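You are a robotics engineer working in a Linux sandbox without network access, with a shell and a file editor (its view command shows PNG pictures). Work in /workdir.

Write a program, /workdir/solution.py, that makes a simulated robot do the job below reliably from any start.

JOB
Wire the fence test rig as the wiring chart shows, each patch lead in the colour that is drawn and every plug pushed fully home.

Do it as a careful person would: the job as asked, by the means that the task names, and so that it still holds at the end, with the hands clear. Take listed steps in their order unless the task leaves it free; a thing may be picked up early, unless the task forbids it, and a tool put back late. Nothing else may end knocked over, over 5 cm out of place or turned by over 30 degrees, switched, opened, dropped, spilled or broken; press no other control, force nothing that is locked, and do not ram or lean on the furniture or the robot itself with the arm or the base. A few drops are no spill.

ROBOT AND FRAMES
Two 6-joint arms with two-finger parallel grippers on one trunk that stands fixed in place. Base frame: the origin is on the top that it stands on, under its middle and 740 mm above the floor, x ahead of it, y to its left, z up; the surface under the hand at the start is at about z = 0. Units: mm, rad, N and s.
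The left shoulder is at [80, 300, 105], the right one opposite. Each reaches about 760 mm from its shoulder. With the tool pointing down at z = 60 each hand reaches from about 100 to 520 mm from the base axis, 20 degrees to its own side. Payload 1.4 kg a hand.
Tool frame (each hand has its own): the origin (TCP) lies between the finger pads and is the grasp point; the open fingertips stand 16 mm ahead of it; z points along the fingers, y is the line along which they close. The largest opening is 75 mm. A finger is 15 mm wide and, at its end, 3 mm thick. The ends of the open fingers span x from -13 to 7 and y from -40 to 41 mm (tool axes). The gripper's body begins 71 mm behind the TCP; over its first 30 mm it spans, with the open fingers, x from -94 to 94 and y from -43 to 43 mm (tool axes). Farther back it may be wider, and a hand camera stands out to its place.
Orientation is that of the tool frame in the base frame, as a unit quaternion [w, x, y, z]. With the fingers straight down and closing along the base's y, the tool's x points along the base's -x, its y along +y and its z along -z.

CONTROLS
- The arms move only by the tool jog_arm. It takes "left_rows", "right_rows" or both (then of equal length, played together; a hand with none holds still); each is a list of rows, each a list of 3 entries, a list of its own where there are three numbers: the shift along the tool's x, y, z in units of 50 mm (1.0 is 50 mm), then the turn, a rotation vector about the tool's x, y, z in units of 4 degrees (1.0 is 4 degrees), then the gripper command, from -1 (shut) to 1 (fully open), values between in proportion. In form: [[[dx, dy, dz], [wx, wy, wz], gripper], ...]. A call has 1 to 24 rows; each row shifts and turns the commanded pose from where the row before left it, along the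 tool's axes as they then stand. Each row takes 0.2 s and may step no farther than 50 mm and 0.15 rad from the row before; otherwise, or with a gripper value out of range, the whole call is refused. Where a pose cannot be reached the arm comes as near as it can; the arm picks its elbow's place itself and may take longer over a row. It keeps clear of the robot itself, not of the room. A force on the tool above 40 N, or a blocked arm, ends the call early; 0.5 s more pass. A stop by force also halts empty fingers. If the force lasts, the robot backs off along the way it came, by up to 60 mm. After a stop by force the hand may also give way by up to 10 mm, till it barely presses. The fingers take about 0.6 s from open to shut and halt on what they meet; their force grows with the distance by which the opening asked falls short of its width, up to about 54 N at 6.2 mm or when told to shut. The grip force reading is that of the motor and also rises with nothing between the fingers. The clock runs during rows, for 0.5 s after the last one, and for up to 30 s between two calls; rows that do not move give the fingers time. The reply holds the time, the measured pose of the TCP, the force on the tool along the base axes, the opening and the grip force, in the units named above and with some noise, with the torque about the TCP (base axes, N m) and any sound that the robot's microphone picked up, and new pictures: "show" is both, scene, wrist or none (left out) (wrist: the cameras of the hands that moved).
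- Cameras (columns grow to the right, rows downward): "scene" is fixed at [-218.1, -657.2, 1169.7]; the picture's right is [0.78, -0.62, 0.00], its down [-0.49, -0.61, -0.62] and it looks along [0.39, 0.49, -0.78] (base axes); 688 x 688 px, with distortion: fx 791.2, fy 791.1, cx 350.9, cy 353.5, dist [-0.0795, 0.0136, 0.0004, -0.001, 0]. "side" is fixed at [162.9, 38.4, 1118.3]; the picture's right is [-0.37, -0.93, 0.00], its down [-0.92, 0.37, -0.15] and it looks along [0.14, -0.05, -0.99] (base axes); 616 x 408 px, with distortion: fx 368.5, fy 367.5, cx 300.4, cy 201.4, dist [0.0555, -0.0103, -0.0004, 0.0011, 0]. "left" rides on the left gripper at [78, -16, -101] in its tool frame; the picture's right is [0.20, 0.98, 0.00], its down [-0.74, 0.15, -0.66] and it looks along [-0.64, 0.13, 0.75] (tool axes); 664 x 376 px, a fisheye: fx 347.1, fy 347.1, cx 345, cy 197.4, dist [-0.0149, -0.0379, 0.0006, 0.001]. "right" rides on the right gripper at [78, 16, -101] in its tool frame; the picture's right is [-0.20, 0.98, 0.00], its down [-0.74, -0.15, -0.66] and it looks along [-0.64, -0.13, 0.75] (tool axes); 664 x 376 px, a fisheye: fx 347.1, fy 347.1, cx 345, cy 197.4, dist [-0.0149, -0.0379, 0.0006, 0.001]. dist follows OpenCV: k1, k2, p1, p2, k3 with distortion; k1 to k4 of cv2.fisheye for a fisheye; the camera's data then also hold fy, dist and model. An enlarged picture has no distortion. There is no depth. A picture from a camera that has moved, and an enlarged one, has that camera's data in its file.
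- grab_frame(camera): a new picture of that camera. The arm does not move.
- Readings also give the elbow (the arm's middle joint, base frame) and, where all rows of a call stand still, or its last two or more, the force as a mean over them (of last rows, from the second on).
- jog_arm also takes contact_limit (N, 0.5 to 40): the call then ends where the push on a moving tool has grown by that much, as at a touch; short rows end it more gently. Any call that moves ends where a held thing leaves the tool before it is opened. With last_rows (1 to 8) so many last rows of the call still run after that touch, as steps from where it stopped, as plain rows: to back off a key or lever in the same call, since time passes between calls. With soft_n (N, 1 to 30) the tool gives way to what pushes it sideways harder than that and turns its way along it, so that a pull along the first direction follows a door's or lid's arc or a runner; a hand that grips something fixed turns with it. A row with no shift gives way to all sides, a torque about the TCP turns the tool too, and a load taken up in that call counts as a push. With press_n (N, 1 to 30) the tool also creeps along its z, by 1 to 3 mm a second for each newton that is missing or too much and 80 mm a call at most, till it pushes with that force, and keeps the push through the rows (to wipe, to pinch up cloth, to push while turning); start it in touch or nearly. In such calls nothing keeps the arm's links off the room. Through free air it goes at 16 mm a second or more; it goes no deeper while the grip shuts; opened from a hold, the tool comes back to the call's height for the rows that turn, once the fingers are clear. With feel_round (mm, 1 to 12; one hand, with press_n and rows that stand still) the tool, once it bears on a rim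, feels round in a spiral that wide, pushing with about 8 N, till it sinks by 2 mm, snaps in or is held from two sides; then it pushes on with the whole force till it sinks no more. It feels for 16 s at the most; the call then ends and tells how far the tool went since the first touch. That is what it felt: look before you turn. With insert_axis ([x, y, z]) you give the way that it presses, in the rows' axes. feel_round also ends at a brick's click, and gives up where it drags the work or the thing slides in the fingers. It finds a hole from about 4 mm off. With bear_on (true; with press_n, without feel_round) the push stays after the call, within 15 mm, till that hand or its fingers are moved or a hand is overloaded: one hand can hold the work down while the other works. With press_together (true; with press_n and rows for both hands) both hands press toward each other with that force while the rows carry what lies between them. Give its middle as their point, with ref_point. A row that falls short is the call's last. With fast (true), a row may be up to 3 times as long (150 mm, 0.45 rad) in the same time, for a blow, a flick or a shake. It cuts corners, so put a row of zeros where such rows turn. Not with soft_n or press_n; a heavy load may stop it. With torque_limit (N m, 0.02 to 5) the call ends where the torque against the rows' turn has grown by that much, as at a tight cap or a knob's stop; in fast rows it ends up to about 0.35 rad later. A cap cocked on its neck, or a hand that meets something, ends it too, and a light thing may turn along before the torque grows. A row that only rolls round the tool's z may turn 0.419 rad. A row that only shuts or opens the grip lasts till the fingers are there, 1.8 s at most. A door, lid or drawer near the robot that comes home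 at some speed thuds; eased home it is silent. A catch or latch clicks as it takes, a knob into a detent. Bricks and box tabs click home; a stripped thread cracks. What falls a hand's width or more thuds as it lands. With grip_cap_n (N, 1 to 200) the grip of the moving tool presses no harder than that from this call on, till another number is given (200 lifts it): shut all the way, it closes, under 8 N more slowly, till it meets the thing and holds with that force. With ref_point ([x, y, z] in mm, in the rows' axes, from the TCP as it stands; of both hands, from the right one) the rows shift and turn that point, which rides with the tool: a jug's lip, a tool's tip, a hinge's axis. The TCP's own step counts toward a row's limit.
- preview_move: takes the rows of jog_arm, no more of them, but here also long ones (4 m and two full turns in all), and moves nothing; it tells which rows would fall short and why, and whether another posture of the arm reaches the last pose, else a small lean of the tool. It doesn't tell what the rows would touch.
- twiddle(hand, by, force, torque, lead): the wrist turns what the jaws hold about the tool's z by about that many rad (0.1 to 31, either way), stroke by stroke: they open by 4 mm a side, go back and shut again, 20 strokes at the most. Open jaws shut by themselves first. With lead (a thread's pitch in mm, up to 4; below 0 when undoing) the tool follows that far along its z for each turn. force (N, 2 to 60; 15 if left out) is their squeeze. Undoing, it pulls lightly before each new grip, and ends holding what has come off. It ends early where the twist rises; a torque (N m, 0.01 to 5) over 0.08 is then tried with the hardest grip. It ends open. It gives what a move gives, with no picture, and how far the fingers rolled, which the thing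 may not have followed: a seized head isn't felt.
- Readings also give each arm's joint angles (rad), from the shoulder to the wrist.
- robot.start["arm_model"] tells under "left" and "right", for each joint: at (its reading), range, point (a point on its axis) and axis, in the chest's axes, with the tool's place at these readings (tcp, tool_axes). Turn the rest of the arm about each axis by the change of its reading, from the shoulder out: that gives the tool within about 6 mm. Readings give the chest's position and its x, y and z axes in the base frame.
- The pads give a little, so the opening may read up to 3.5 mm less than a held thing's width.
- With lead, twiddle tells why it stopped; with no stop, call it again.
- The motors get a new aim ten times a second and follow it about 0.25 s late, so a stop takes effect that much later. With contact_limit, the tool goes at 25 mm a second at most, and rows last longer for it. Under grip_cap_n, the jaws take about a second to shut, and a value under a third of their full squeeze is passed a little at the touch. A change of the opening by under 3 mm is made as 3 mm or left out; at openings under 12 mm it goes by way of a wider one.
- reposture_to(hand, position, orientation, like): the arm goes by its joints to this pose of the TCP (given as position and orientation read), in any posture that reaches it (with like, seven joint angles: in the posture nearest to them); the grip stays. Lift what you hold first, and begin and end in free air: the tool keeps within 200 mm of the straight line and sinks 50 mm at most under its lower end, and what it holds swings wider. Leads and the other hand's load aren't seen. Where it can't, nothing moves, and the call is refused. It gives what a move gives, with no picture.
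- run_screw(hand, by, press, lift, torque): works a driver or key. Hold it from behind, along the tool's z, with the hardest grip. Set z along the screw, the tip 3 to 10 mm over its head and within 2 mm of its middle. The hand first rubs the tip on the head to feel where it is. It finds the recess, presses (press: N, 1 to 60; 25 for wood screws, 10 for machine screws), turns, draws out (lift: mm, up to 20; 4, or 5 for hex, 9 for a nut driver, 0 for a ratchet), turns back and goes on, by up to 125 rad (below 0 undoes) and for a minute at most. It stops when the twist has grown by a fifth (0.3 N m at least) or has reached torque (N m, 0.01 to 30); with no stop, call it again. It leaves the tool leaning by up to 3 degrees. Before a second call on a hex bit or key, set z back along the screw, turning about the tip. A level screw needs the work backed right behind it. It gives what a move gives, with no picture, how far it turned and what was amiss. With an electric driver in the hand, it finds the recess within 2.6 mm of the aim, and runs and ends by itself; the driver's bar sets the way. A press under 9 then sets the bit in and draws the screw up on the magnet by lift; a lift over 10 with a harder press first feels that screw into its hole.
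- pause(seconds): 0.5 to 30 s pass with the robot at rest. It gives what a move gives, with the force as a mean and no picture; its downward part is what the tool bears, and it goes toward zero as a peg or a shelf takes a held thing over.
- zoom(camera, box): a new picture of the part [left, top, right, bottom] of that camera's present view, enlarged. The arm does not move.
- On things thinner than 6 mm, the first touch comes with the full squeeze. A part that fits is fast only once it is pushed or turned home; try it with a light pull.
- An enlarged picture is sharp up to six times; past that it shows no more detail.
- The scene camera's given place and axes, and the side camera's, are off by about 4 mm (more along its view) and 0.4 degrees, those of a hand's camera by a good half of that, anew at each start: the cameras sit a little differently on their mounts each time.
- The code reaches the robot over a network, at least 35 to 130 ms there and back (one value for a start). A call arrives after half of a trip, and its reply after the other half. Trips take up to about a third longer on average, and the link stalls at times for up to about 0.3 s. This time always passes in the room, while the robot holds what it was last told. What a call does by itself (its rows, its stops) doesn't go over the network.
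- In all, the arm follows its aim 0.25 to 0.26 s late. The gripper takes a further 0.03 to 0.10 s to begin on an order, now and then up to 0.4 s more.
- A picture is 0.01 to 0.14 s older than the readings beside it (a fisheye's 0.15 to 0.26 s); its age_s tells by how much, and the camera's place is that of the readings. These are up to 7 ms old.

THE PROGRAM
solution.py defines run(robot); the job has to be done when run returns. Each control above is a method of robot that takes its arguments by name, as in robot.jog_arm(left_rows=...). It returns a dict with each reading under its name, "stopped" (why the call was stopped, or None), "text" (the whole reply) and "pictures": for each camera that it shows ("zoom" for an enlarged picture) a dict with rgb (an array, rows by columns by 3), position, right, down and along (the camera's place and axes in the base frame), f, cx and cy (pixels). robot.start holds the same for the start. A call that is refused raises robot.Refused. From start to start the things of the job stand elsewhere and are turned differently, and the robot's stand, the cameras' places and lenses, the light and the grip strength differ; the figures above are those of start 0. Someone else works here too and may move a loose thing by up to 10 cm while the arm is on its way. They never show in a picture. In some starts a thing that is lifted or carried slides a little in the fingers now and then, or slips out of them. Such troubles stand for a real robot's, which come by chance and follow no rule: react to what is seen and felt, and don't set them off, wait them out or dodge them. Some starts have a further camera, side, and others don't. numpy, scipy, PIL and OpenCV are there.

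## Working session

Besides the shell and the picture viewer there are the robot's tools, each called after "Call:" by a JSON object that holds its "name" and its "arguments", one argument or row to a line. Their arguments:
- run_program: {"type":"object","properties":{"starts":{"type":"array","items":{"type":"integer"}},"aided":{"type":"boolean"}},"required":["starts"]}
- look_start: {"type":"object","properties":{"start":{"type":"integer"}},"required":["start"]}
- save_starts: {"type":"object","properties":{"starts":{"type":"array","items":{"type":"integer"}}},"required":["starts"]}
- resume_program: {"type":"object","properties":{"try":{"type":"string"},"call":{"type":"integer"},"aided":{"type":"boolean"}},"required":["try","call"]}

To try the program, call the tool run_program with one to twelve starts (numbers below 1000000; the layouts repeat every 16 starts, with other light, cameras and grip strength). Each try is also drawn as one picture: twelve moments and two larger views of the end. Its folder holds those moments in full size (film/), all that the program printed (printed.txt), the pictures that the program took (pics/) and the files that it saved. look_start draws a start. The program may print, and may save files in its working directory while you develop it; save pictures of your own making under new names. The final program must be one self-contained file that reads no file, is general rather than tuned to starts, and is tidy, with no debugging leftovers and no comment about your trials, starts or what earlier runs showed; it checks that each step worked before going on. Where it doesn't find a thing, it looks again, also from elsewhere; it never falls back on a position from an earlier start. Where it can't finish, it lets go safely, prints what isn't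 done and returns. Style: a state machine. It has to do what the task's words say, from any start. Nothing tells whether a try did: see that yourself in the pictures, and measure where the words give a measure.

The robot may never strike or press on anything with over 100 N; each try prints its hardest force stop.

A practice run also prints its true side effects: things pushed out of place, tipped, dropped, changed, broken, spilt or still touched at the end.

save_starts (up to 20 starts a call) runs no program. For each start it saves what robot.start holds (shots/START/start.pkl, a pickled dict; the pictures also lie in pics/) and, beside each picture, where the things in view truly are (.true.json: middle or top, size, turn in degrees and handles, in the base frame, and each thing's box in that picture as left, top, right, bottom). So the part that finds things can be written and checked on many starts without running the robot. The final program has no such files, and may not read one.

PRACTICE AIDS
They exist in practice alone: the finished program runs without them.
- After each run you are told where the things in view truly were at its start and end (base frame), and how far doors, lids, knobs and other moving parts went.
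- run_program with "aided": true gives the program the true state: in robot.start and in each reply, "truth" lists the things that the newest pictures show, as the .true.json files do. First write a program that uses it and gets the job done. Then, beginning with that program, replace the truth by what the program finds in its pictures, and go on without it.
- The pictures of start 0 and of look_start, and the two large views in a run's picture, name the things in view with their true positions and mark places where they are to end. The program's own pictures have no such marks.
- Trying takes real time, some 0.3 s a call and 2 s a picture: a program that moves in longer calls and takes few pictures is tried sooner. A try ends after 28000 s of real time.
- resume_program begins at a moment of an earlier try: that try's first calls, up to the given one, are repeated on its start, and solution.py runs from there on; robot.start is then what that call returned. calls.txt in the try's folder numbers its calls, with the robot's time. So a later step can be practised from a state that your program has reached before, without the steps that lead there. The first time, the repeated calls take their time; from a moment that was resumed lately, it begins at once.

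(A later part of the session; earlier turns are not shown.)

View /workdir/v/b.jpg

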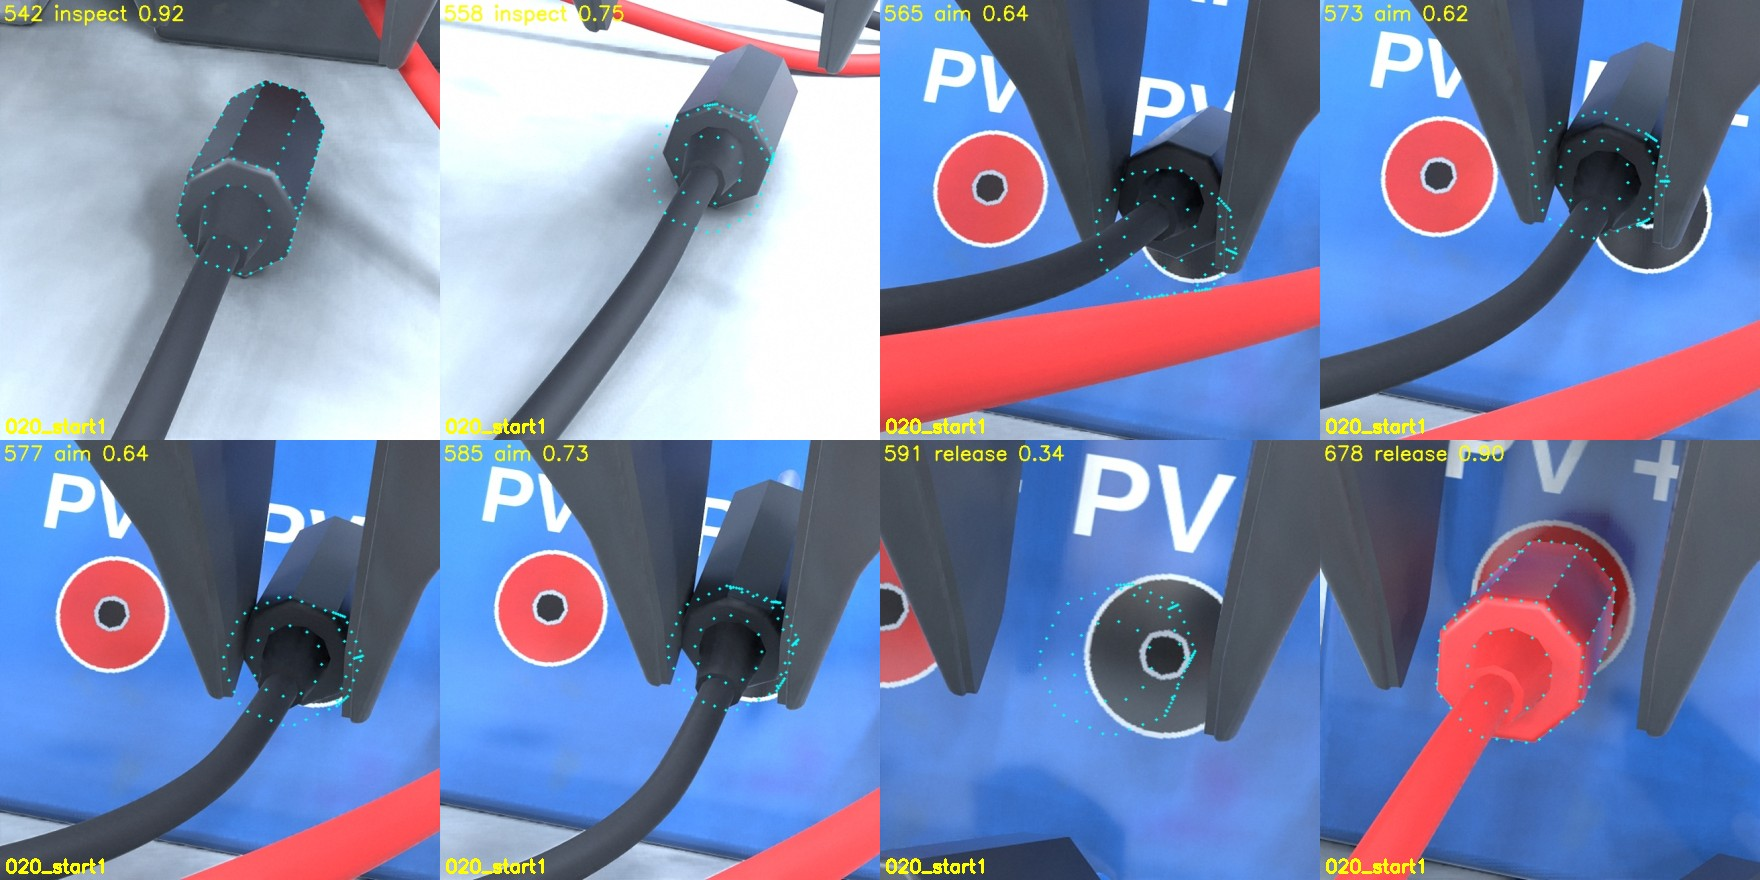

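View /workdir/v/a.jpg

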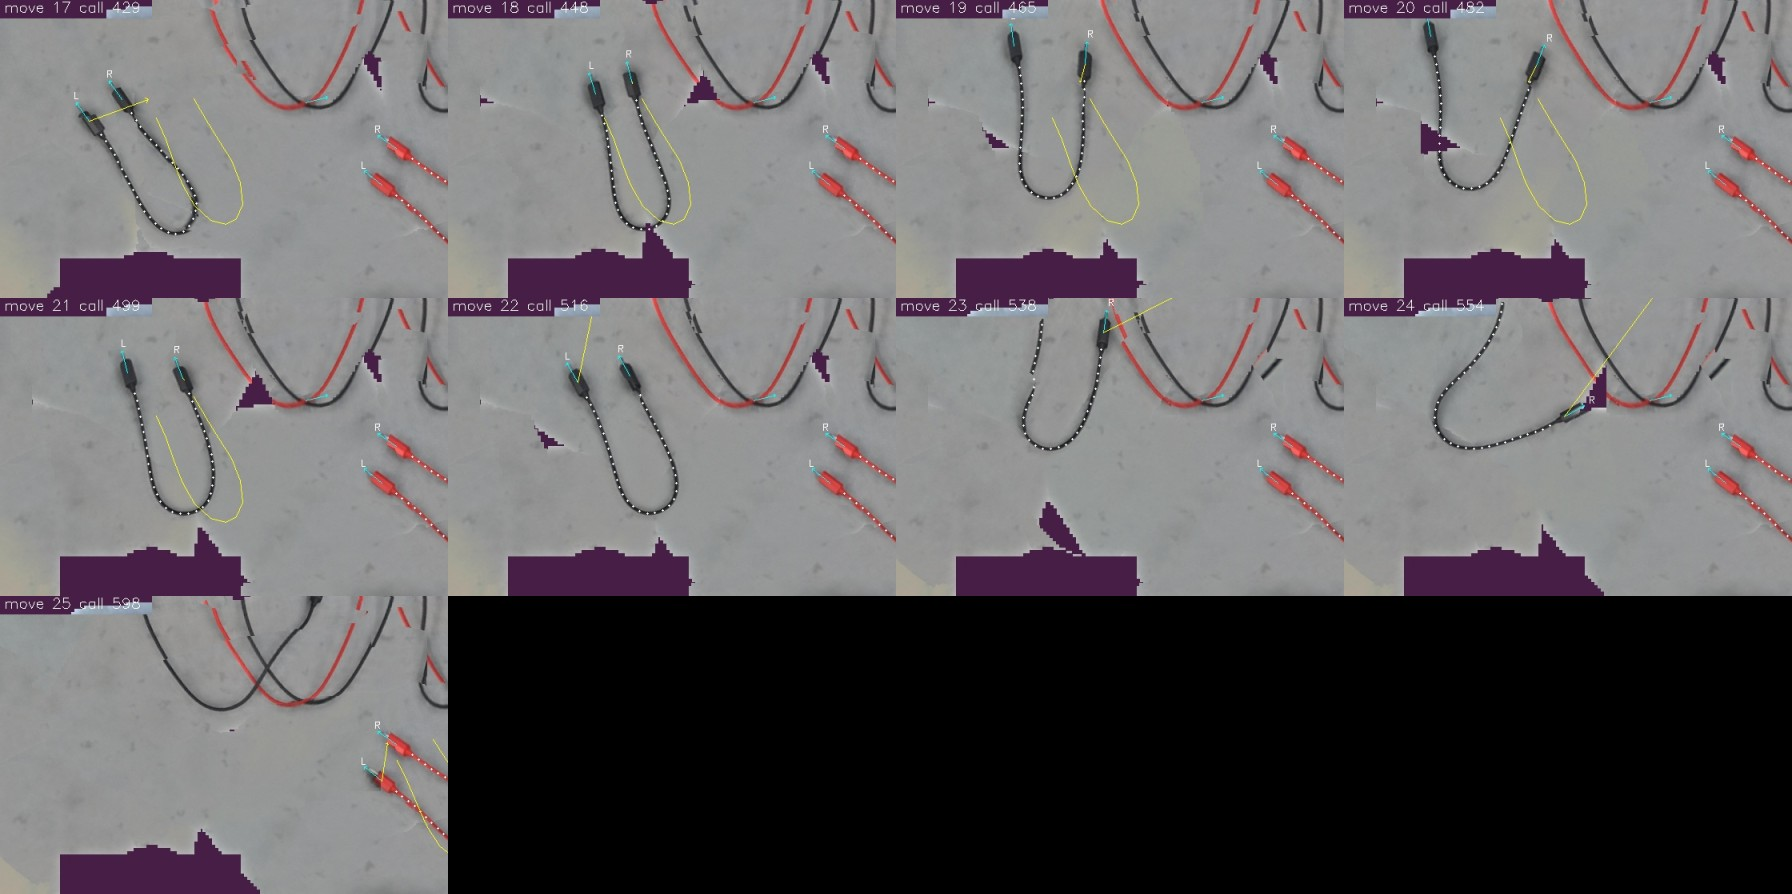

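```bash
cd /workdir; cat src/m1_geom.py src/m4_fit.py
```

```text
"""Wires the fence test rig with the two arms, guided by the hand cameras.

The arms calibrate themselves on the rig's sockets. Then, lead by lead: map the bench, trace the
cables to pair the plugs, pick up a plug, measure how it sits in the fingers, find the socket's
hole with a light touch, push until it snaps home and check it. Units: mm, rad, N.
"""
import dataclasses
import enum
import itertools
import math

import cv2
import numpy as np
from scipy.spatial import ConvexHull, cKDTree
from scipy.spatial.transform import Rotation

HANDS = ('left', 'right')
UP = np.array([0., 0., 1.])


# ---------------------------------------------------------------- geometry

def unit(v):
    v = np.asarray(v, float)
    return v / (np.linalg.norm(v, axis=-1, keepdims=True) + 1e-12)


def wrap(angle):
    return (angle + math.pi) % (2 * math.pi) - math.pi


def skew(a):
    return np.array([[0., -a[2], a[1]], [a[2], 0., -a[0]], [-a[1], a[0], 0.]])


def turn(vector):
    """Rotation matrix of a rotation vector."""
    angle = math.sqrt(vector[0] ** 2 + vector[1] ** 2 + vector[2] ** 2)
    if angle < 1e-12:
        return np.eye(3)
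    k = skew(vector) / angle
    return np.eye(3) + math.sin(angle) * k + (1 - math.cos(angle)) * k @ k


def turn_vector(matrix):
    return Rotation.from_matrix(matrix).as_rotvec()


def level(heading):
    """Level unit vector with that heading."""
    return np.array([math.cos(heading), math.sin(heading), 0.])


def tool_axes(heading, tilt):
    """Tool orientation with the fingers tilted from straight down toward that heading."""
    return turn(UP * heading) @ turn([0., -tilt, 0.]) @ np.diag([-1., 1., -1.])


def beyond(points, shape):
    """How far points lie outside a shape's convex hull (negative: inside), seen from above."""
    sides = ConvexHull(shape[:, :2], qhull_options='QJ').equations
    return (points[..., :2] @ sides[:, :2].T + sides[:, 2]).max(-1)


def sample(image, pixels, border=0.):
    """Bilinear look-up at pixels of shape (..., 2)."""
    flat = np.nan_to_num(pixels.reshape(-1, 2), nan=-1e4).astype(np.float32)
    count = len(flat)
    padded = np.zeros((-(-count // 512) * 512, 2), np.float32)
    padded[:count] = np.clip(flat, -1e4, 1e4)
    out = cv2.remap(image, padded.reshape(-1, 512, 2), None, cv2.INTER_LINEAR,
                    borderMode=cv2.BORDER_CONSTANT, borderValue=(border,) * 4)
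    return out.reshape((-1,) + image.shape[2:])[:count].reshape(pixels.shape[:-1] + image.shape[2:])


def blur(image, sigma):
    return cv2.GaussianBlur(image, (0, 0), sigma)


class Chain:
    """Kinematics of one arm, over its six moving joints."""
    MOVING = [0, 1, 3, 4, 5, 6]

    def __init__(self, start, hand):
        model, chest = start['arm_model'][hand], np.array(start['chest position'], float)
        self.home = np.array(model['at'], float)[self.MOVING]
        self.limits = np.array(model['range'], float)[self.MOVING]
        self.points = np.array(model['point'], float)[self.MOVING] + chest
        self.axes = unit(np.array(model['axis'], float)[self.MOVING])
        self.tcp = np.array(model['tcp'], float) + chest
        self.tool = Rotation.from_matrix(np.array(model['tool_axes'], float).T).as_matrix()

    def links(self, q):
        """TCP, tool axes, and each joint's axis and a point on it."""
        rot, shift, axes, points = np.eye(3), np.zeros(3), [], []
        for axis, point, angle in zip(self.axes, self.points, q - self.home):
            axes.append(rot @ axis)
            points.append(rot @ point + shift)
            step = turn(axis * angle)
            shift = shift + rot @ (point - step @ point)
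            rot = rot @ step
        return rot @ self.tcp + shift, rot @ self.tool, np.array(axes), np.array(points)

    def pose(self, q):
        return self.links(q)[:2]

    def jacobian(self, q, offset=(0., 0., 0.)):
        """Shift (rows 0-2) and turn (rows 3-5) per joint, of a point given in the tool frame."""
        tcp, rot, axes, points = self.links(q)
        return np.vstack([np.cross(axes, tcp + rot @ offset - points).T, axes.T])

    def solve(self, position, rot, guess):
        """Joint angles for a pose, and their least distance to a limit (negative: out of reach)."""
        q, weight = np.array(guess, float), np.array([1., 1., 1., 200., 200., 200.])
        for _ in range(30):
            tcp, now, axes, points = self.links(q)
            error = np.r_[position - tcp, turn_vector(rot @ now.T)] * weight
            if np.linalg.norm(error) < 0.02:
                break
            jac = np.vstack([np.cross(axes, tcp - points).T, axes.T]) * weight[:, None]
            step = np.linalg.solve(jac.T @ jac + 25 * np.eye(6), jac.T @ error)
            q += step * min(1., 0.5 / np.abs(step).max())
        return q, self.margin(q) if np.linalg.norm(error) < 0.5 else -1.

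    def margin(self, q):
        return min((q - self.limits[:, 0]).min(), (self.limits[:, 1] - q).min())


class View:
    """A hand camera's picture. `origin` and `axes` (columns: right, down, along) are its true pose."""

    def __init__(self, picture, hand, postures, opening):
        self.rgb = np.asarray(picture['rgb'], np.float32)
        self.hand, self.postures, self.joints, self.opening = hand, postures, postures[hand], opening
        self.focal = np.array([picture['f'], picture.get('fy', picture['f'])], float)
        self.centre = np.array([picture['cx'], picture['cy']], float) - 0.5
        self.fisheye = np.array(picture['dist'], float) if picture.get('model') == 'fisheye' else None
        self.origin = self.axes = self.tcp = self.tool = None

    def _bend(self, angle):
        k, t = self.fisheye, angle * angle
        return angle * (1 + t * (k[0] + t * (k[1] + t * (k[2] + t * k[3]))))

    def pixels(self, points):
        """Pixels of base-frame points; NaN behind the camera or past the lens's edge."""
        local = (np.asarray(points, float) - self.origin) @ self.axes
        radius = np.hypot(local[..., 0], local[..., 1]) + 1e-9
        angle = np.arctan2(radius, local[..., 2])
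        reach = np.tan(np.minimum(angle, 1.4)) if self.fisheye is None else self._bend(angle)
        reach = np.where(angle < 1.02, reach, np.nan)
        return local[..., :2] * (reach / radius)[..., None] * self.focal + self.centre

    def local_rays(self, pixels):
        """Unit rays in the camera's own axes."""
        plane = (np.asarray(pixels, float) - self.centre) / self.focal
        radius = np.linalg.norm(plane, axis=-1) + 1e-9
        angle = np.arctan(radius)
        if self.fisheye is not None:
            for _ in range(8):
                angle = angle + radius - self._bend(angle)
        return np.concatenate([plane * (np.sin(angle) / radius)[..., None], np.cos(angle)[..., None]], -1)

    def at_height(self, pixels, height):
        """Where the pixels' rays meet a level plane."""
        rays = self.local_rays(pixels) @ self.axes.T
        return self.origin + rays * ((height - self.origin[2]) / np.minimum(rays[..., 2], -0.02))[..., None]

    def shows(self, points, margin=0.):
        pixels, size = np.nan_to_num(self.pixels(points), nan=-1e4), np.array(self.rgb.shape[1::-1])
        return ((pixels >= margin) & (pixels <= size - 1 - margin)).all(-1)

    def hidden_by_hand(self, margin=0.004):
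        """Mask of the picture's part that the camera's own gripper covers (margin in rad)."""
        mask = np.zeros(self.rgb.shape[:2], np.uint8)
        half = self.opening / 2
        parts = [np.vstack([box_corners((x0, x1), (side * half, side * (half + thick)), (z,))
                            for z, x0, x1, thick in FINGER[k:k + 2]]) for side in (-1, 1) for k in range(3)]
        parts.append(box_corners((-94., 22.), (-max(half + 22, 34), max(half + 22, 34)), (-101., -69.)))
        for part in parts:
            local = (self.tcp + part @ self.tool.T - self.origin) @ self.axes
            flat = local[:, :2] / np.maximum(local[:, 2:], 5.)
            hull = cv2.convexHull(flat.astype(np.float32))[:, 0]
            steps = np.linspace(0, 1, 24, endpoint=False)[None, :, None]
            line = (hull[:, None] * (1 - steps) + np.roll(hull, -1, 0)[:, None] * steps).reshape(-1, 2)
            if self.fisheye is not None:
                radius = np.linalg.norm(line, axis=1, keepdims=True) + 1e-9
                line = line / radius * self._bend(np.minimum(np.arctan(radius), 1.3))
            cv2.fillPoly(mask, [np.round(line * self.focal + self.centre).astype(np.int32)], 1)
        grow = 2 * round(margin * self.focal[0]) + 1
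        return cv2.dilate(mask, cv2.getStructuringElement(cv2.MORPH_ELLIPSE, (grow, grow))) > 0


# ---------------------------------------------------------------- the hand's shape (tool frame)

FINGERTIP = np.array([6.5, 0., 15.3])  # the lowest point of the shut fingers, as their camera sees it
FINGER = np.array([  # sections of one finger: z, x from, x to, thickness
    [15., -13., 7., 2.5], [0., -22., 9., 4.], [-56., -64., 19., 21.], [-71., -94., 21., 21.]])


def box_corners(*sides):
    return np.array(list(itertools.product(*sides)), float)


def hand_cloud(opening):
    """Points all over the hand: its fingers (first), the gripper's body, its motor and the camera."""
    def block(*spans):
        return box_corners(*[np.linspace(low, high, math.ceil((high - low) / 16) + 1) for low, high in spans])

    half, fingers = opening / 2, []
    for z in np.linspace(15., -71., 12):
        front, back, thick = [np.interp(-z, -FINGER[:, 0], FINGER[:, k]) for k in (1, 2, 3)]
        fingers.append(box_corners(np.linspace(front, back, 4), (-half - thick, half + thick), (z,)))
    wide = max(44., half + 22.)
    return np.vstack(fingers + [block((-94., 22.), (-wide, wide), (-101., -71.)),
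                                block((-72., -8.), (-32., 32.), (-190., -101.)),
                                block((74., 101.), (-31., 31.), (-123., -96.))])


# ---------------------------------------------------------------- a plug seen from close by

def plug_edges(eye, relief=True):
    """Points on the edges that show from an eye point (plug frame): places, directions and weights."""
    def ring(along, radius, count):
        angles = (np.arange(count) + 0.5) * 2 * math.pi / count
        return np.stack([np.full(count, along), radius * np.cos(angles), radius * np.sin(angles)], 1)

    corners = ring(0., PLUG_RADIUS, 8)
    lit = unit(corners + np.roll(corners, 1, 0)) @ eye > REST_HEIGHT  # facet k lies before corner k
    lines = []
    for end in (-BODY_HALF, BODY_HALF):
        rim, end_lit = ring(end, PLUG_RADIUS - 0.1, 8), eye[0] / end > 1
        lines += [(rim[k - 1], rim[k], 4, 1.) for k in range(8) if lit[k] or end_lit]
    lines += [(corners[k] - [BODY_HALF, 0, 0], corners[k] + [BODY_HALF, 0, 0], 6, 1. if lit[k] != lit[k - 7] else 0.6)
              for k in range(8) if lit[k] or lit[k - 7]]
    if relief and eye[0] < -BODY_HALF:
        foot = ring(-BODY_HALF, 4.1, 12)
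        lines += [(foot[k - 1], foot[k], 1, 0.8) for k in range(12) if foot[k] @ eye > -1.5 * np.linalg.norm(eye[1:])]
    places = [a + (b - a) * (k + 0.5) / count for a, b, count, _ in lines for k in range(count)]
    directions = [unit(b - a) for a, b, count, _ in lines for _ in range(count)]
    return np.array(places), np.array(directions), np.array([w for _, _, count, w in lines for _ in range(count)])


def picture_edges(view, scale):
    """Edge pixels and their unit normals; scale is the picture's pixels per mm."""
    smooth = np.log(blur(view.rgb, max(1., 0.12 * scale)) + 25.)
    dx, dy = cv2.Sobel(smooth, cv2.CV_32F, 1, 0), cv2.Sobel(smooth, cv2.CV_32F, 0, 1)
    strength = np.hypot(dx, dy)
    channel = strength.argmax(-1)[..., None]
    dx, dy = np.take_along_axis(dx, channel, -1)[..., 0], np.take_along_axis(dy, channel, -1)[..., 0]
    gain = 100. / max(np.median(strength.max(-1)), 0.004)
    dx16, dy16 = [np.clip(d * gain, -2e4, 2e4).astype(np.int16) for d in (dx, dy)]
    rows, columns = np.nonzero(cv2.Canny(dx16, dy16, 170, 330, L2gradient=True))
    return np.stack([columns, rows], 1).astype(float), unit(np.stack([dx[rows, columns], dy[rows, columns]], 1))


def fit_plug(view, guess, spread, tries=120):
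    """Fits the plug's shape to an enlarged picture.

    `spread` is the doubt about the guess, in its own axes: three shifts, then three turns.
    The result's score is the share of its edges that the picture bears out.
    """
    scale = view.focal[0] / np.linalg.norm(guess.position - view.origin)
    places, directions, weights = plug_edges((view.origin - guess.position) @ guess.axes)
    pixels = view.pixels(guess.position + places @ guess.axes.T)
    shown = sample(view.hidden_by_hand(0.).astype(np.float32), pixels, 1.) < 0.5
    edges, normals = picture_edges(view, scale)
    if shown.sum() < 25 or len(edges) < 50:
        return Plug(guess.colour, guess.position, guess.axes, 0.)
    places, directions, weights = places[shown], directions[shown], weights[shown] / weights[shown].sum()

    def keys(at, normal):
        x, y = normal[..., 0], normal[..., 1]
        return np.concatenate([at / scale, 1.6 * np.stack([x * x - y * y, 2 * x * y], -1)], -1)

    tree, spread = cKDTree(keys(edges, normals)), np.asarray(spread, float)
    to_camera, offset = view.axes.T @ guess.axes, (guess.position - view.origin) @ view.axes
    poses = np.random.default_rng(0).normal(size=(tries, 6)) * spread * np.linspace(0., 1.3, tries)[:, None]
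    for reach in (2.5, 2., 1.5, 1.2, 0.9, 0.7, 0.5, 0.4, 0.3, 0.25, 0.25, 0.25):
        turns = Rotation.from_rotvec(poses[:, 3:]).as_matrix().transpose(0, 2, 1)
        arms = places @ turns
        local = (arms + poses[:, None, :3]) @ to_camera.T + offset
        flat = local[..., :2] / local[..., 2:]
        along = directions @ turns @ to_camera.T
        normal = unit(along[..., :2] - flat * along[..., 2:])[..., ::-1] * [1., -1.]
        at = flat * view.focal + view.centre
        distance, nearest = tree.query(keys(at, normal), distance_upper_bound=2 * reach + 0.8)
        residual = ((at - edges[np.minimum(nearest, len(edges) - 1)]) * normal).sum(-1) / scale
        support = np.where(np.isfinite(distance), np.exp(-0.5 * (residual / reach) ** 2), 0.) * weights
        slope = np.concatenate([normal, -(normal * flat).sum(-1, keepdims=True)], -1) @ to_camera
        slope = slope * view.focal[0] / scale / local[..., 2:]
        jac = np.concatenate([slope, np.cross(arms, slope)], -1)
        weighted = (jac * support[..., None]).transpose(0, 2, 1) * 30. / reach ** 2
        merit = support.sum(1) - 0.008 * ((poses / spread) ** 2).sum(1)
        poses = poses - np.linalg.solve(weighted @ jac + np.diag(spread ** -2.),
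                                        weighted @ residual[..., None] + (poses / spread ** 2)[..., None])[..., 0]
    best = merit.argmax()
    return Plug(guess.colour, guess.position + guess.axes @ poses[best, :3], guess.axes @ turn(poses[best, 3:]),
                float(support[best].sum()))


def search_plug(view, guess, cell=0.7, reach=24):
    """Fits a plug that may lie well off the guess: turned, reversed or tipped up on a cable.

    The shape is first tried in many poses, each at all shifts in the picture of up to `reach` cells of `cell` mm.
    """
    scale = view.focal[0] / np.linalg.norm(guess.position - view.origin)
    (edges, normals), step, border = picture_edges(view, scale), scale * cell, 2 * reach + 1
    colour = cv2.resize(own_colour(view, guess.colour), None, fx=1 / step, fy=1 / step, interpolation=cv2.INTER_AREA)
    maps, angles = [], np.arctan2(normals[:, 1], normals[:, 0])
    for k in range(12):  # nearness to the edges of each direction
        blank = np.ones(colour.shape, np.uint8)
        columns, rows = np.minimum(edges[np.abs(wrap(2 * angles - k * math.pi / 6)) < 0.55] // step,
                                   np.array(colour.shape[::-1]) - 1).astype(int).T
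        blank[rows, columns] = 0
        maps.append(np.exp(-0.5 * (cv2.distanceTransform(blank, cv2.DIST_L2, 3) * cell / 0.9) ** 2))
    maps = np.pad(maps + [colour], ((0, 0), (border, border), (border, border)))
    windows = np.lib.stride_tricks.sliding_window_view(maps, (border, border), (1, 2))
    core, trials = box_corners((-11, -6, 0, 6, 11), (-4, 4), (-4, 4)), []
    shifts = box_corners(*[np.arange(-reach, reach + 1) * cell] * 2)[:, ::-1] @ view.axes[:, :2].T
    for yaw, pitch, roll, size in itertools.product(np.arange(-0.84, 0.85, 0.14), np.arange(-0.7, 0.71, 0.14),
                                                    (0., 0.39), (0.86, 0.93, 1., 1.07)):
        axes = turn(UP * (guess.heading + yaw)) @ turn([0., pitch, 0.]) @ turn([roll, 0., 0.])
        position = view.origin + (guess.position - view.origin) * size
        places, directions, weights = plug_edges((view.origin - position) @ axes, False)
        at, ahead = [view.pixels(position + points @ axes.T) for points in (np.vstack([places, core]), places + directions)]
        way = ahead - at[:len(places)]
        layers = np.r_[np.round(np.arctan2(way[:, 0], -way[:, 1]) * 12 / math.pi) % 12, [12] * len(core)]
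        columns, rows = np.clip(np.nan_to_num(at) // step + reach + 1, 0, np.array(windows.shape[2:0:-1]) - 1).astype(int).T
        weights = np.r_[weights / weights.sum(), [0.5 / len(core)] * len(core)]
        merits = weights @ windows[np.nan_to_num(layers).astype(int), rows, columns].reshape(len(weights), -1)
        middles = position + shifts * size
        merits -= unlikeliness(guess, middles, axes)
        trials.append((merits.max(), Plug(guess.colour, middles[merits.argmax()], axes)))
    fits = [fit_plug(view, facing(view, plug), (3., 1., 1., 0.2, 0.06, 0.06), 24)
            for _, plug in sorted(trials, key=lambda trial: -trial[0])[:10]]
    return max(fits, key=lambda plug: plug.score - unlikeliness(guess, plug.position, plug.axes))


def unlikeliness(guess, middle, axes):
    """What speaks against a lying plug's pose: its way from the guess, and an end that floats or is sunk."""
    lowest = middle[..., 2] - BODY_HALF * abs(axes[2, 0]) - REST_HEIGHT
    return (0.05 * (((middle - guess.position)[..., :2] / 14.) ** 2).sum(-1)
            + 0.05 * (np.minimum(lowest + 2., 0.) / 3.) ** 2 + 0.05 * (np.maximum(lowest, 0.) / 12.) ** 2)


def own_colour(view, colour):
    """How much each pixel of a close view has that colour of lead, from 0 to 1."""
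    share = likeness(view.rgb / np.percentile(view.rgb.min(-1), 80))[colour]
    return np.where(view.hidden_by_hand(0.), 0., share).astype(np.float32)


def facing(view, plug):
    """The plug, reversed if the end that is nearer to the camera shows otherwise: bare pin or coloured cable."""
    near = np.sign((view.origin - plug.position) @ plug.axes[:, 0])
    points = plug.position + box_corners(near * np.arange(17., 22., 0.5), (-0.8, 0., 0.8), (0.,)) @ plug.axes.T
    cable = sample(own_colour(view, plug.colour), view.pixels(points), 0.5).mean() > 0.7
    return plug if cable == (near < 0) else Plug(plug.colour, plug.position, plug.axes * [-1, -1, 1], plug.score)


def crossed(view, plug):
    """Whether a cable of another colour lies over the plug's back."""
    pixels = view.pixels(plug.position + box_corners(np.arange(-12, 13, 1), (-2, 0, 2), (0,)) @ plug.axes.T + 6 * UP)
    others = [sample(own_colour(view, colour), pixels) for colour in COLOURS if colour != plug.colour]
    return (np.max(others, 0) > 0.6).mean() > 0.15


def shows_colour(view, plug):
    """Whether the picture has the plug's colour where its body is."""
    rgb = sample(view.rgb, view.pixels(plug.position + box_corners(np.arange(-10, 11, 2), (-3, 0, 3), (0, 3))))
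    tints = {colour: np.median(tint) for colour, tint in colour_maps(rgb).items()}
    if max(tints.values()) > 0.3:
        return max(tints, key=tints.get) == plug.colour
    return plug.colour == 'black' and np.median(rgb) < 0.8 * np.percentile(view.rgb.min(-1), 85)


def socket_shift(view, rig, names, plug):
    """How far these sockets' rims show from where they are expected, behind a held plug."""
    corners = view.pixels(plug.position + box_corners((-BODY_HALF, BODY_HALF), (-7, 7), (-7, 7)) @ plug.axes.T)
    hidden = view.hidden_by_hand(0.).astype(np.uint8)
    cv2.fillConvexPoly(hidden, cv2.convexHull(np.nan_to_num(corners).astype(np.int32)), 1)
    shift = np.zeros(2)
    for reach, tolerance in ((3.5, 0.5), (1., 0.25)):
        spokes, offsets = map(np.concatenate, zip(*[rim_points(view, rig, name, shift, reach, hidden) for name in names]))
        if len(offsets) < 14:
            return 0 * UP
        change, inliers = fit_rim(spokes, offsets, tolerance, False)
        shift = shift + change[:2]
    firm = np.linalg.eigvalsh(spokes[inliers].T @ spokes[inliers])[0] > 1.5
    return rig.axes @ np.r_[0., shift] if firm and inliers.sum() >= 14 else 0 * UP
```

```bash
cd /workdir; cat src/m5_arms.py src/m6_leads.py
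```

```text
# ---------------------------------------------------------------- moving the arms

WIDE_OPEN = 75.


class Blocked(Exception):
    """A move was stopped."""


class NoWay(Blocked):
    """There is no clear way for a move."""


class Arm:
    """One arm, steered by its joints so that sag, friction and a wanted push can be allowed for."""
    FRICTION = np.array([4., 11., 7., 10., 8., 6.]) / 1000  # how far each joint trails its aim
    STIFFNESS = np.array([80., 80., 80., 11.5, 11.5, 11.5]) * 1000  # N mm / rad
    SWING = np.array([5., 5., -6., 8., 7., 8.]) / 1000

    def __init__(self, cell, hand):
        self.cell, self.hand, self.chain = cell, hand, cell.calibration.chains[hand]
        self.side = 1 if hand == 'left' else -1
        self.aim, self.friction, self.lean = self.joints, self.FRICTION.copy(), np.zeros(6)
        self.opening, self.held, self.parked = WIDE_OPEN, None, False

    @property
    def joints(self):
        return read_joints(self.cell.reply, self.hand, self.chain)

    @property
    def pose(self):
        return self.cell.calibration.tool_pose(self.hand, self.joints)

    @property
    def width(self):
        return self.cell.reply[self.hand + '_gripper_width']

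    def joints_for(self, position, rot):
        return self.cell.calibration.joints_for(self.hand, position, rot, self.joints)[0]

    def play(self, steps):
        """Plays rows of (shift, turn). Returns whether they ran to their end."""
        grip, self.parked = 2 * self.opening / WIDE_OPEN - 1, False
        rows = [[(shift / 50).tolist(), (np.degrees(spin) / 4).tolist(), grip] for shift, spin in steps]
        for first in range(0, len(rows), 24):
            reply = self.cell.note(self.cell.robot.jog_arm(**{self.hand + '_rows': rows[first:first + 24]}))
            if reply['stopped'] or 'out of reach' in reply['text'] and np.any(steps):
                self.aim = self.joints
                return False
        return True

    def send(self, commands):
        """Aims the joints at these angles, one set a row."""
        steps = []
        for command in commands:
            (position, rot), (start, now) = self.chain.pose(command), self.chain.pose(self.aim)
            spin = turn_vector(now.T @ rot)
            count = math.ceil(max(np.linalg.norm(position - start) / 49., np.linalg.norm(spin) / 0.147, 0.5))
            steps += [((position - start) / count @ now @ turn(spin * k / count), spin / count) for k in range(count)]
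            self.aim = command
        return self.play(steps)

    def push_offset(self, q, force):
        """What to add to the joints' aim for the held plug's pin to push that hard into the rig."""
        jac = self.chain.jacobian(q, self.held.at(PIN_END))[:3]
        return jac.T @ (self.cell.calibration.rig.axes[:, 0] - 0.08 * UP) * force / self.STIFFNESS

    def glide(self, path, forces=None):
        """Runs through joint positions, one a row, leading each joint by its friction."""
        last, commands = self.joints, []
        for k, q in enumerate(path):
            self.lean, last = np.clip(self.lean + (q - last) / 0.0003, -1, 1), q
            push = 0. if forces is None else self.push_offset(q, forces[k])
            commands.append(q + self.friction * self.lean + push)
        for _ in range(3):  # where the robot will not take a pose on the way, it goes on from a little farther
            if self.send(commands):
                return
            nearest = int(np.linalg.norm(np.array(commands) - self.aim, axis=1).argmin())
            commands = commands[nearest + 3:]
            if self.cell.reply['stopped'] or not commands:
                break
        raise Blocked('the %s arm was stopped' % self.hand)

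    def slide(self, position, rot, rows, rest=1):
        """A short move to a pose of the tool."""
        start, goal = self.joints, self.joints_for(position, rot)
        self.glide([start + (goal - start) * min(1., (k + 1) / rows) for k in range(rows + rest)])

    def settle(self, position, rot):
        """Comes to a pose from both sides, which tells the sag and the friction there."""
        goal, misses = self.joints_for(position, rot), []
        for swing in (self.SWING, -self.SWING):
            self.glide([goal + swing * share for share in (0.6, 1., 0.6, 0.25, 0., 0.)])
            misses.append(self.joints - goal)
        self.aim = self.aim + (misses[0] + misses[1]) / 2
        self.friction = np.clip(self.friction + 0.7 * (misses[0] - misses[1]) / 2 * np.sign(self.SWING),
                                0.4 * self.FRICTION, 1.8 * self.FRICTION)

    def grip(self, opening):
        """Moves the fingers alone."""
        self.opening = opening
        self.play([(0 * UP, 0 * UP)] * 2)


class Cell:
    """The robot with what is known of its surroundings: clear poses, clear ways and pictures."""
    DETOURS = [(74., 0.), (74., 90.), (110., 120.), (140., 170.), (170., 220.)]  # least height, distance from the rig

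    def __init__(self, robot):
        self.robot, self.reply, self.heard, self.pops = robot, robot.start, '', 0
        self.calibration, self.filled = Calibration(robot.start), []
        self.arms = {hand: Arm(self, hand) for hand in HANDS}
        self.clouds, self.rests = {}, {}
        for hand, arm in self.arms.items():
            spot = arm.chain.points[0] * [1, 1, 0] + 215 * level(0.75 * arm.side) + 135 * UP
            self.rests[hand] = arm.chain.solve(spot, tool_axes(0.75 * arm.side, 0.1), arm.chain.home)[0]

    def note(self, reply):
        sound = str(reply.get('heard') or '')
        self.reply, self.heard, self.pops = reply, self.heard + sound, self.pops + ('pop' in sound)
        return reply

    def clearance(self, hand, q, opening, held=None):
        """The hand's least distance from the rig, the robot and (the fingers aside) the bench."""
        if round(opening) not in self.clouds:
            self.clouds[round(opening)] = hand_cloud(round(opening))
        cloud, (tcp, tool) = self.clouds[round(opening)], self.calibration.tool_pose(hand, q)
        if held is not None:
            cloud = np.vstack([cloud, held.at(PIN_END), held.at(BODY_HALF)])
        points, other = tcp + cloud @ tool.T, HANDS[1 - HANDS.index(hand)]
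        gaps, own = [points[cloud[:, 2] < -40, 2].min()], arm_capsules(self.calibration, hand, q)
        fixed = POLE + arm_capsules(self.calibration, other, self.rests[other])
        for a, b, radius in fixed + own[:2]:
            if segment_gap(tcp, tcp, a, b) < 230 + radius:
                gaps.append(segment_gap(points, points, a, b).min() - radius)
        gaps += [np.linalg.norm(np.maximum(np.abs(points - chain.points[0] * [1, 1, 0]) - FOOT, 0.), axis=1).min()
                 for chain in self.calibration.chains.values()]
        gaps += [segment_gap(a, b, *POLE[1][:2]) - radius - POLE[1][2] for a, b, radius in own[2:4]]
        if self.calibration.rig is not None:
            local, blocks = self.calibration.rig.to_rig(points), obstacles(self.filled)
            blocks = blocks[((blocks[:, 0] < local.max(0) + 60) & (blocks[:, 1] > local.min(0) - 60)).all(1)]
            gaps += [np.linalg.norm(np.maximum(np.maximum(low - local, local - high), 0), axis=1).min()
                     for low, high in blocks]
        return min(gaps)

    def reach(self, hand, position, rot, opening, clear):
        """Joint readings for a pose that is within reach and that clear; or None."""
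        chain = self.calibration.chains[hand]
        guess, offset = chain.home.copy(), position - 120 * rot[:, 2] - chain.points[0]
        guess[0] = math.atan2(offset[1], offset[0]) * chain.axes[0, 2]
        q, margin = self.calibration.joints_for(hand, position, rot, guess)
        return q if margin > 0.06 and self.clearance(hand, q, opening) >= clear else None

    def follow(self, hand, q, position, rot, clear):
        """Joint readings a small step on from q, for the next pose of a hand that holds a plug; or None."""
        after, margin = self.calibration.joints_for(hand, position, rot, q)
        smooth = margin > 0.05 and np.abs(after - q).max() < 0.4
        return after if smooth and self.clearance(hand, after, 14.) >= clear else None

    def _near(self, hand, position, like):
        """Joints that bring the tool to a position, or near it, turned as it is at `like`."""
        limits = self.calibration.chains[hand].limits
        q, margin = self.calibration.joints_for(hand, position, self.calibration.tool_pose(hand, like)[1], like)
        return np.clip(like if margin == -1. else q, limits[:, 0] + 0.04, limits[:, 1] - 0.04)

    def _leg(self, hand, start, goal, pace, bow):
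        """Joint positions along a line, eased in and out; it bows from straight (0) to round the shoulder (1)."""
        (a, first), (b, second) = self.calibration.tool_pose(hand, start), self.calibration.tool_pose(hand, goal)
        turning = max(np.linalg.norm(turn_vector(first.T @ second)), np.abs(goal - start).max())
        count = math.ceil(1.4 * max(np.linalg.norm(b - a) / pace, turning / 0.14) - 0.05)
        path = []
        for k in range(1, count):
            share = k / count - 0.4 * math.sin(2 * math.pi * k / count) / (2 * math.pi)
            like, straight = start + (goal - start) * share, a + (b - a) * share
            bulge = (self.calibration.tool_pose(hand, like)[0] - straight) * [bow, bow, 0.]
            path.append(self._near(hand, straight + bulge, like))
        return path + [goal] * (count > 0)

    def _way(self, arm, goal, height, distance, bow):
        """A path that rises to a height and keeps a distance from the rig before it crosses over."""
        rig, vias = self.calibration.rig, []
        for q in (arm.joints, goal):
            raised = np.maximum(self.calibration.tool_pose(arm.hand, q)[0], [-1e4, -1e4, height])
            back = 0 * UP if rig is None else rig.axes[:, 0] * max(0., rig.to_rig(raised)[0] + distance)
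            vias.append([q, self._near(arm.hand, raised, q), self._near(arm.hand, raised - back, q)])
        stops, pace = vias[0] + vias[1][::-1], 45. if arm.held is None else 32.
        return [q for a, b in zip(stops, stops[1:]) for q in self._leg(arm.hand, a, b, pace, bow)] + [goal] * 2

    def travel(self, arm, goal, opening=None):
        """Takes an arm to joint readings by a clear way, after the other one has made room."""
        other = self.arms[HANDS[1 - HANDS.index(arm.hand)]]
        if not other.parked:
            self.park(other)
        self._go(arm, goal, arm.opening if opening is None else opening)

    def park(self, arm):
        self._go(arm, self.rests[arm.hand], arm.opening)
        arm.parked = True

    def _go(self, arm, goal, opening):
        span = max(opening, arm.width)

        def rate(q):
            return self.calibration.tool_pose(arm.hand, q)[0], self.clearance(arm.hand, q, span, arm.held)

        ends, ways = [rate(arm.joints), rate(goal)], []
        for (height, distance), bow in itertools.product(self.DETOURS, (0., 0.8)):
            path = self._way(arm, goal, height, distance, bow)
            checks = [rate(q) for q in path + [(a + b) / 2 for a, b in zip(path, path[1:])]]
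            spare = min(clear - min([14.] + [room + 0.2 * np.linalg.norm(place - end) for end, room in ends])
                        for place, clear in checks)
            ways.append((spare - 0.3 * len(ways), min(clear for _, clear in checks), path))
            if spare > -2.:
                break
        _, least, path = max(ways, key=lambda way: way[0])
        if least < min([0.] + [room for _, room in ends]) - 1.:
            raise NoWay('no clear way for the %s arm' % arm.hand)
        arm.opening = opening
        arm.glide(path)
        if np.abs(arm.joints - goal).max() > 0.014:
            arm.aim = arm.aim + arm.joints - goal

    def imagine(self, hand, q, opening):
        """The view that a hand's camera would have at these joint readings; its pixels are not to be used."""
        return self.calibration.place(View(self.robot.start['pictures'][hand], hand, {**self.rests, hand: q}, opening))

    def look(self, arm, points=None):
        """A picture from the arm's camera, enlarged to these points if any."""
        if points is None:
            picture = self.robot.grab_frame(camera=arm.hand)['pictures'][arm.hand]
        else:
            whole = self.imagine(arm.hand, arm.joints, arm.width)
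            size = np.array(whole.rgb.shape[1::-1], float)
            pixels = np.clip(np.where(np.isnan(whole.pixels(points)), size / 2, whole.pixels(points)), 0, size)
            half = np.clip(np.ptp(pixels, axis=0).max() / 2, 56., size[1] / 2)
            middle = np.clip((pixels.min(0) + pixels.max(0)) / 2, half, size - half)
            picture = self.robot.zoom(camera=arm.hand, box=np.r_[middle - half, middle + half].tolist())['pictures']['zoom']
        postures = {hand: each.joints for hand, each in self.arms.items()}
        return self.calibration.place(View(picture, arm.hand, postures, arm.width))


# ---------------------------------------------------------------- pairing the plugs

@dataclasses.dataclass(eq=False)
class Lead:
    """Each end is a loose Plug or a socket's name; the cable turns anticlockwise from the first to the second."""
    colour: str
    ends: list
    path: np.ndarray = None

    @property
    def loose(self):
        return [k for k, end in enumerate(self.ends) if isinstance(end, Plug)]

    @property
    def outline(self):
        """Points along the cable and the loose plugs."""
        parts = [self.ends[k].around(np.arange(-RELIEF_END, PIN_END + 1, 5), (-3, 3)) for k in self.loose]
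        if self.path is None:
            return np.vstack(parts + [self.ends[k].around(np.arange(-150, -25, 5), (0,)) for k in self.loose])
        return np.vstack(parts + [np.c_[self.path, np.zeros(len(self.path))]])


HALF_LOOP = np.array([  # half of a lead at rest, from its pin's tip on; measured from between the two plugs
    (28., 25.), (0., 25.), (-25., 26.), (-55., 28.), (-85., 31.), (-115., 34.), (-145., 32.), (-170., 22.), (-183., 7.)])
LOOP = np.c_[np.vstack([HALF_LOOP, HALF_LOOP[::-1] * [1, -1]]), np.full(2 * len(HALF_LOOP), REST_HEIGHT)]


def resting(colour, middle, heading):
    """A lead that lies as its cable wants to: a U with the plugs side by side."""
    axes = turn(UP * heading)
    points = middle * [1, 1, 0] + LOOP @ axes.T
    return Lead(colour, [Plug(colour, points[k], axes) for k in (1, -2)], points[2:-2, :2])


def end_point(rig, end):
    """Where the cable leaves a loose plug, or the plug in a socket."""
    return end.at(-RELIEF_END) if isinstance(end, Plug) else rig.socket(end) - 35 * rig.axes[:, 0]


def pairings(bench, colour, plugs, known, all_seen):
    """Ways to join two ends by a cable, as (cost, Lead): by tracing it, as they were joined before, or by default."""
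    rig, options = bench.calibration.rig, []
    begun = [(wire[:2], wire[k]) for wire in CHART for k in (0, 1)
             if wire[2] == colour and wire[k] in bench.filled and wire[1 - k] not in bench.filled]

    def as_before(ends):
        moved = [sum(((a.position - b.position) ** 2).sum() for a, b in zip(ends, lead.ends) if isinstance(a, Plug))
                 for lead in known if all(isinstance(b, Plug) if isinstance(a, Plug) else a == b for a, b in zip(ends, lead.ends))]
        return 6. + min(moved, default=1e5) / 15. ** 2

    for index, plug in enumerate(plugs):
        others = plugs[index + 1:]
        goals = [(end_point(rig, other), other.heading, 1.) for other in others]
        goals += [(end_point(rig, name) + 12 * rig.axes[:, 0], rig.heading, 4.) for _, name in begun]
        traces = bench.trace(colour, end_point(rig, plug), plug.heading + math.pi, goals) if goals else []
        for other, trace in zip(others, traces):
            cost, path = trace or (99., None)
            if cost < 40:
                steps = np.diff(path, axis=0)
                clockwise = wrap(np.diff(np.arctan2(steps[:, 1], steps[:, 0]))).sum() < 0
            else:
                clockwise, path = (other.position - plug.position) @ (plug.axes + other.axes)[:, 1] > 0, None
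            ends = [other, plug] if clockwise else [plug, other]
            last_pair = 19. if all_seen and len(plugs) == 2 and not begun else 99.
            options.append((min(cost, last_pair, as_before(ends), as_before(ends[::-1])), Lead(colour, ends, path)))
        for (names, name), trace in zip(begun, traces[len(others):]):
            cost, path = trace or (99., None)
            within = np.linalg.norm(end_point(rig, plug) - end_point(rig, name)) < CABLE_LENGTH + 10
            ends = [each if each == name else plug for each in names]
            options.append((min(cost, as_before(ends), 18. + cost / 50 if within and all_seen else 99.),
                            Lead(colour, ends, path if cost < 40 else None)))
    return options


def find_leads(bench, colour, known):
    """The leads of one colour that still have a loose end."""
    wires = [wire for wire in CHART if wire[2] == colour]
    missing = sum(name not in bench.filled for wire in wires for name in wire[:2])
    untouched = sum(not set(wire) & set(bench.filled) for wire in wires)
    plugs = sorted(bench.plugs(colour), key=lambda plug: -plug.score)[:missing + 2] if missing else []
    options = pairings(bench, colour, plugs, [lead for lead in known if lead.colour == colour], len(plugs) == missing)
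    options = [(22. - cost - 10 * sum(max(0., 1.1 - lead.ends[k].score) for k in lead.loose), lead)
               for cost, lead in options]

    def best(rest, room):
        if not rest:
            return 0., []
        gain, lead = rest[0]
        left = room - (len(lead.loose) == 2)
        more, leads = best([option for option in rest[1:] if not set(option[1].ends) & set(lead.ends)], left)
        return max((gain + more if left >= 0 else -1., [lead] + leads), best(rest[1:], room), key=lambda way: way[0])

    return best([option for option in options if option[0] > 0], untouched)[1]
```

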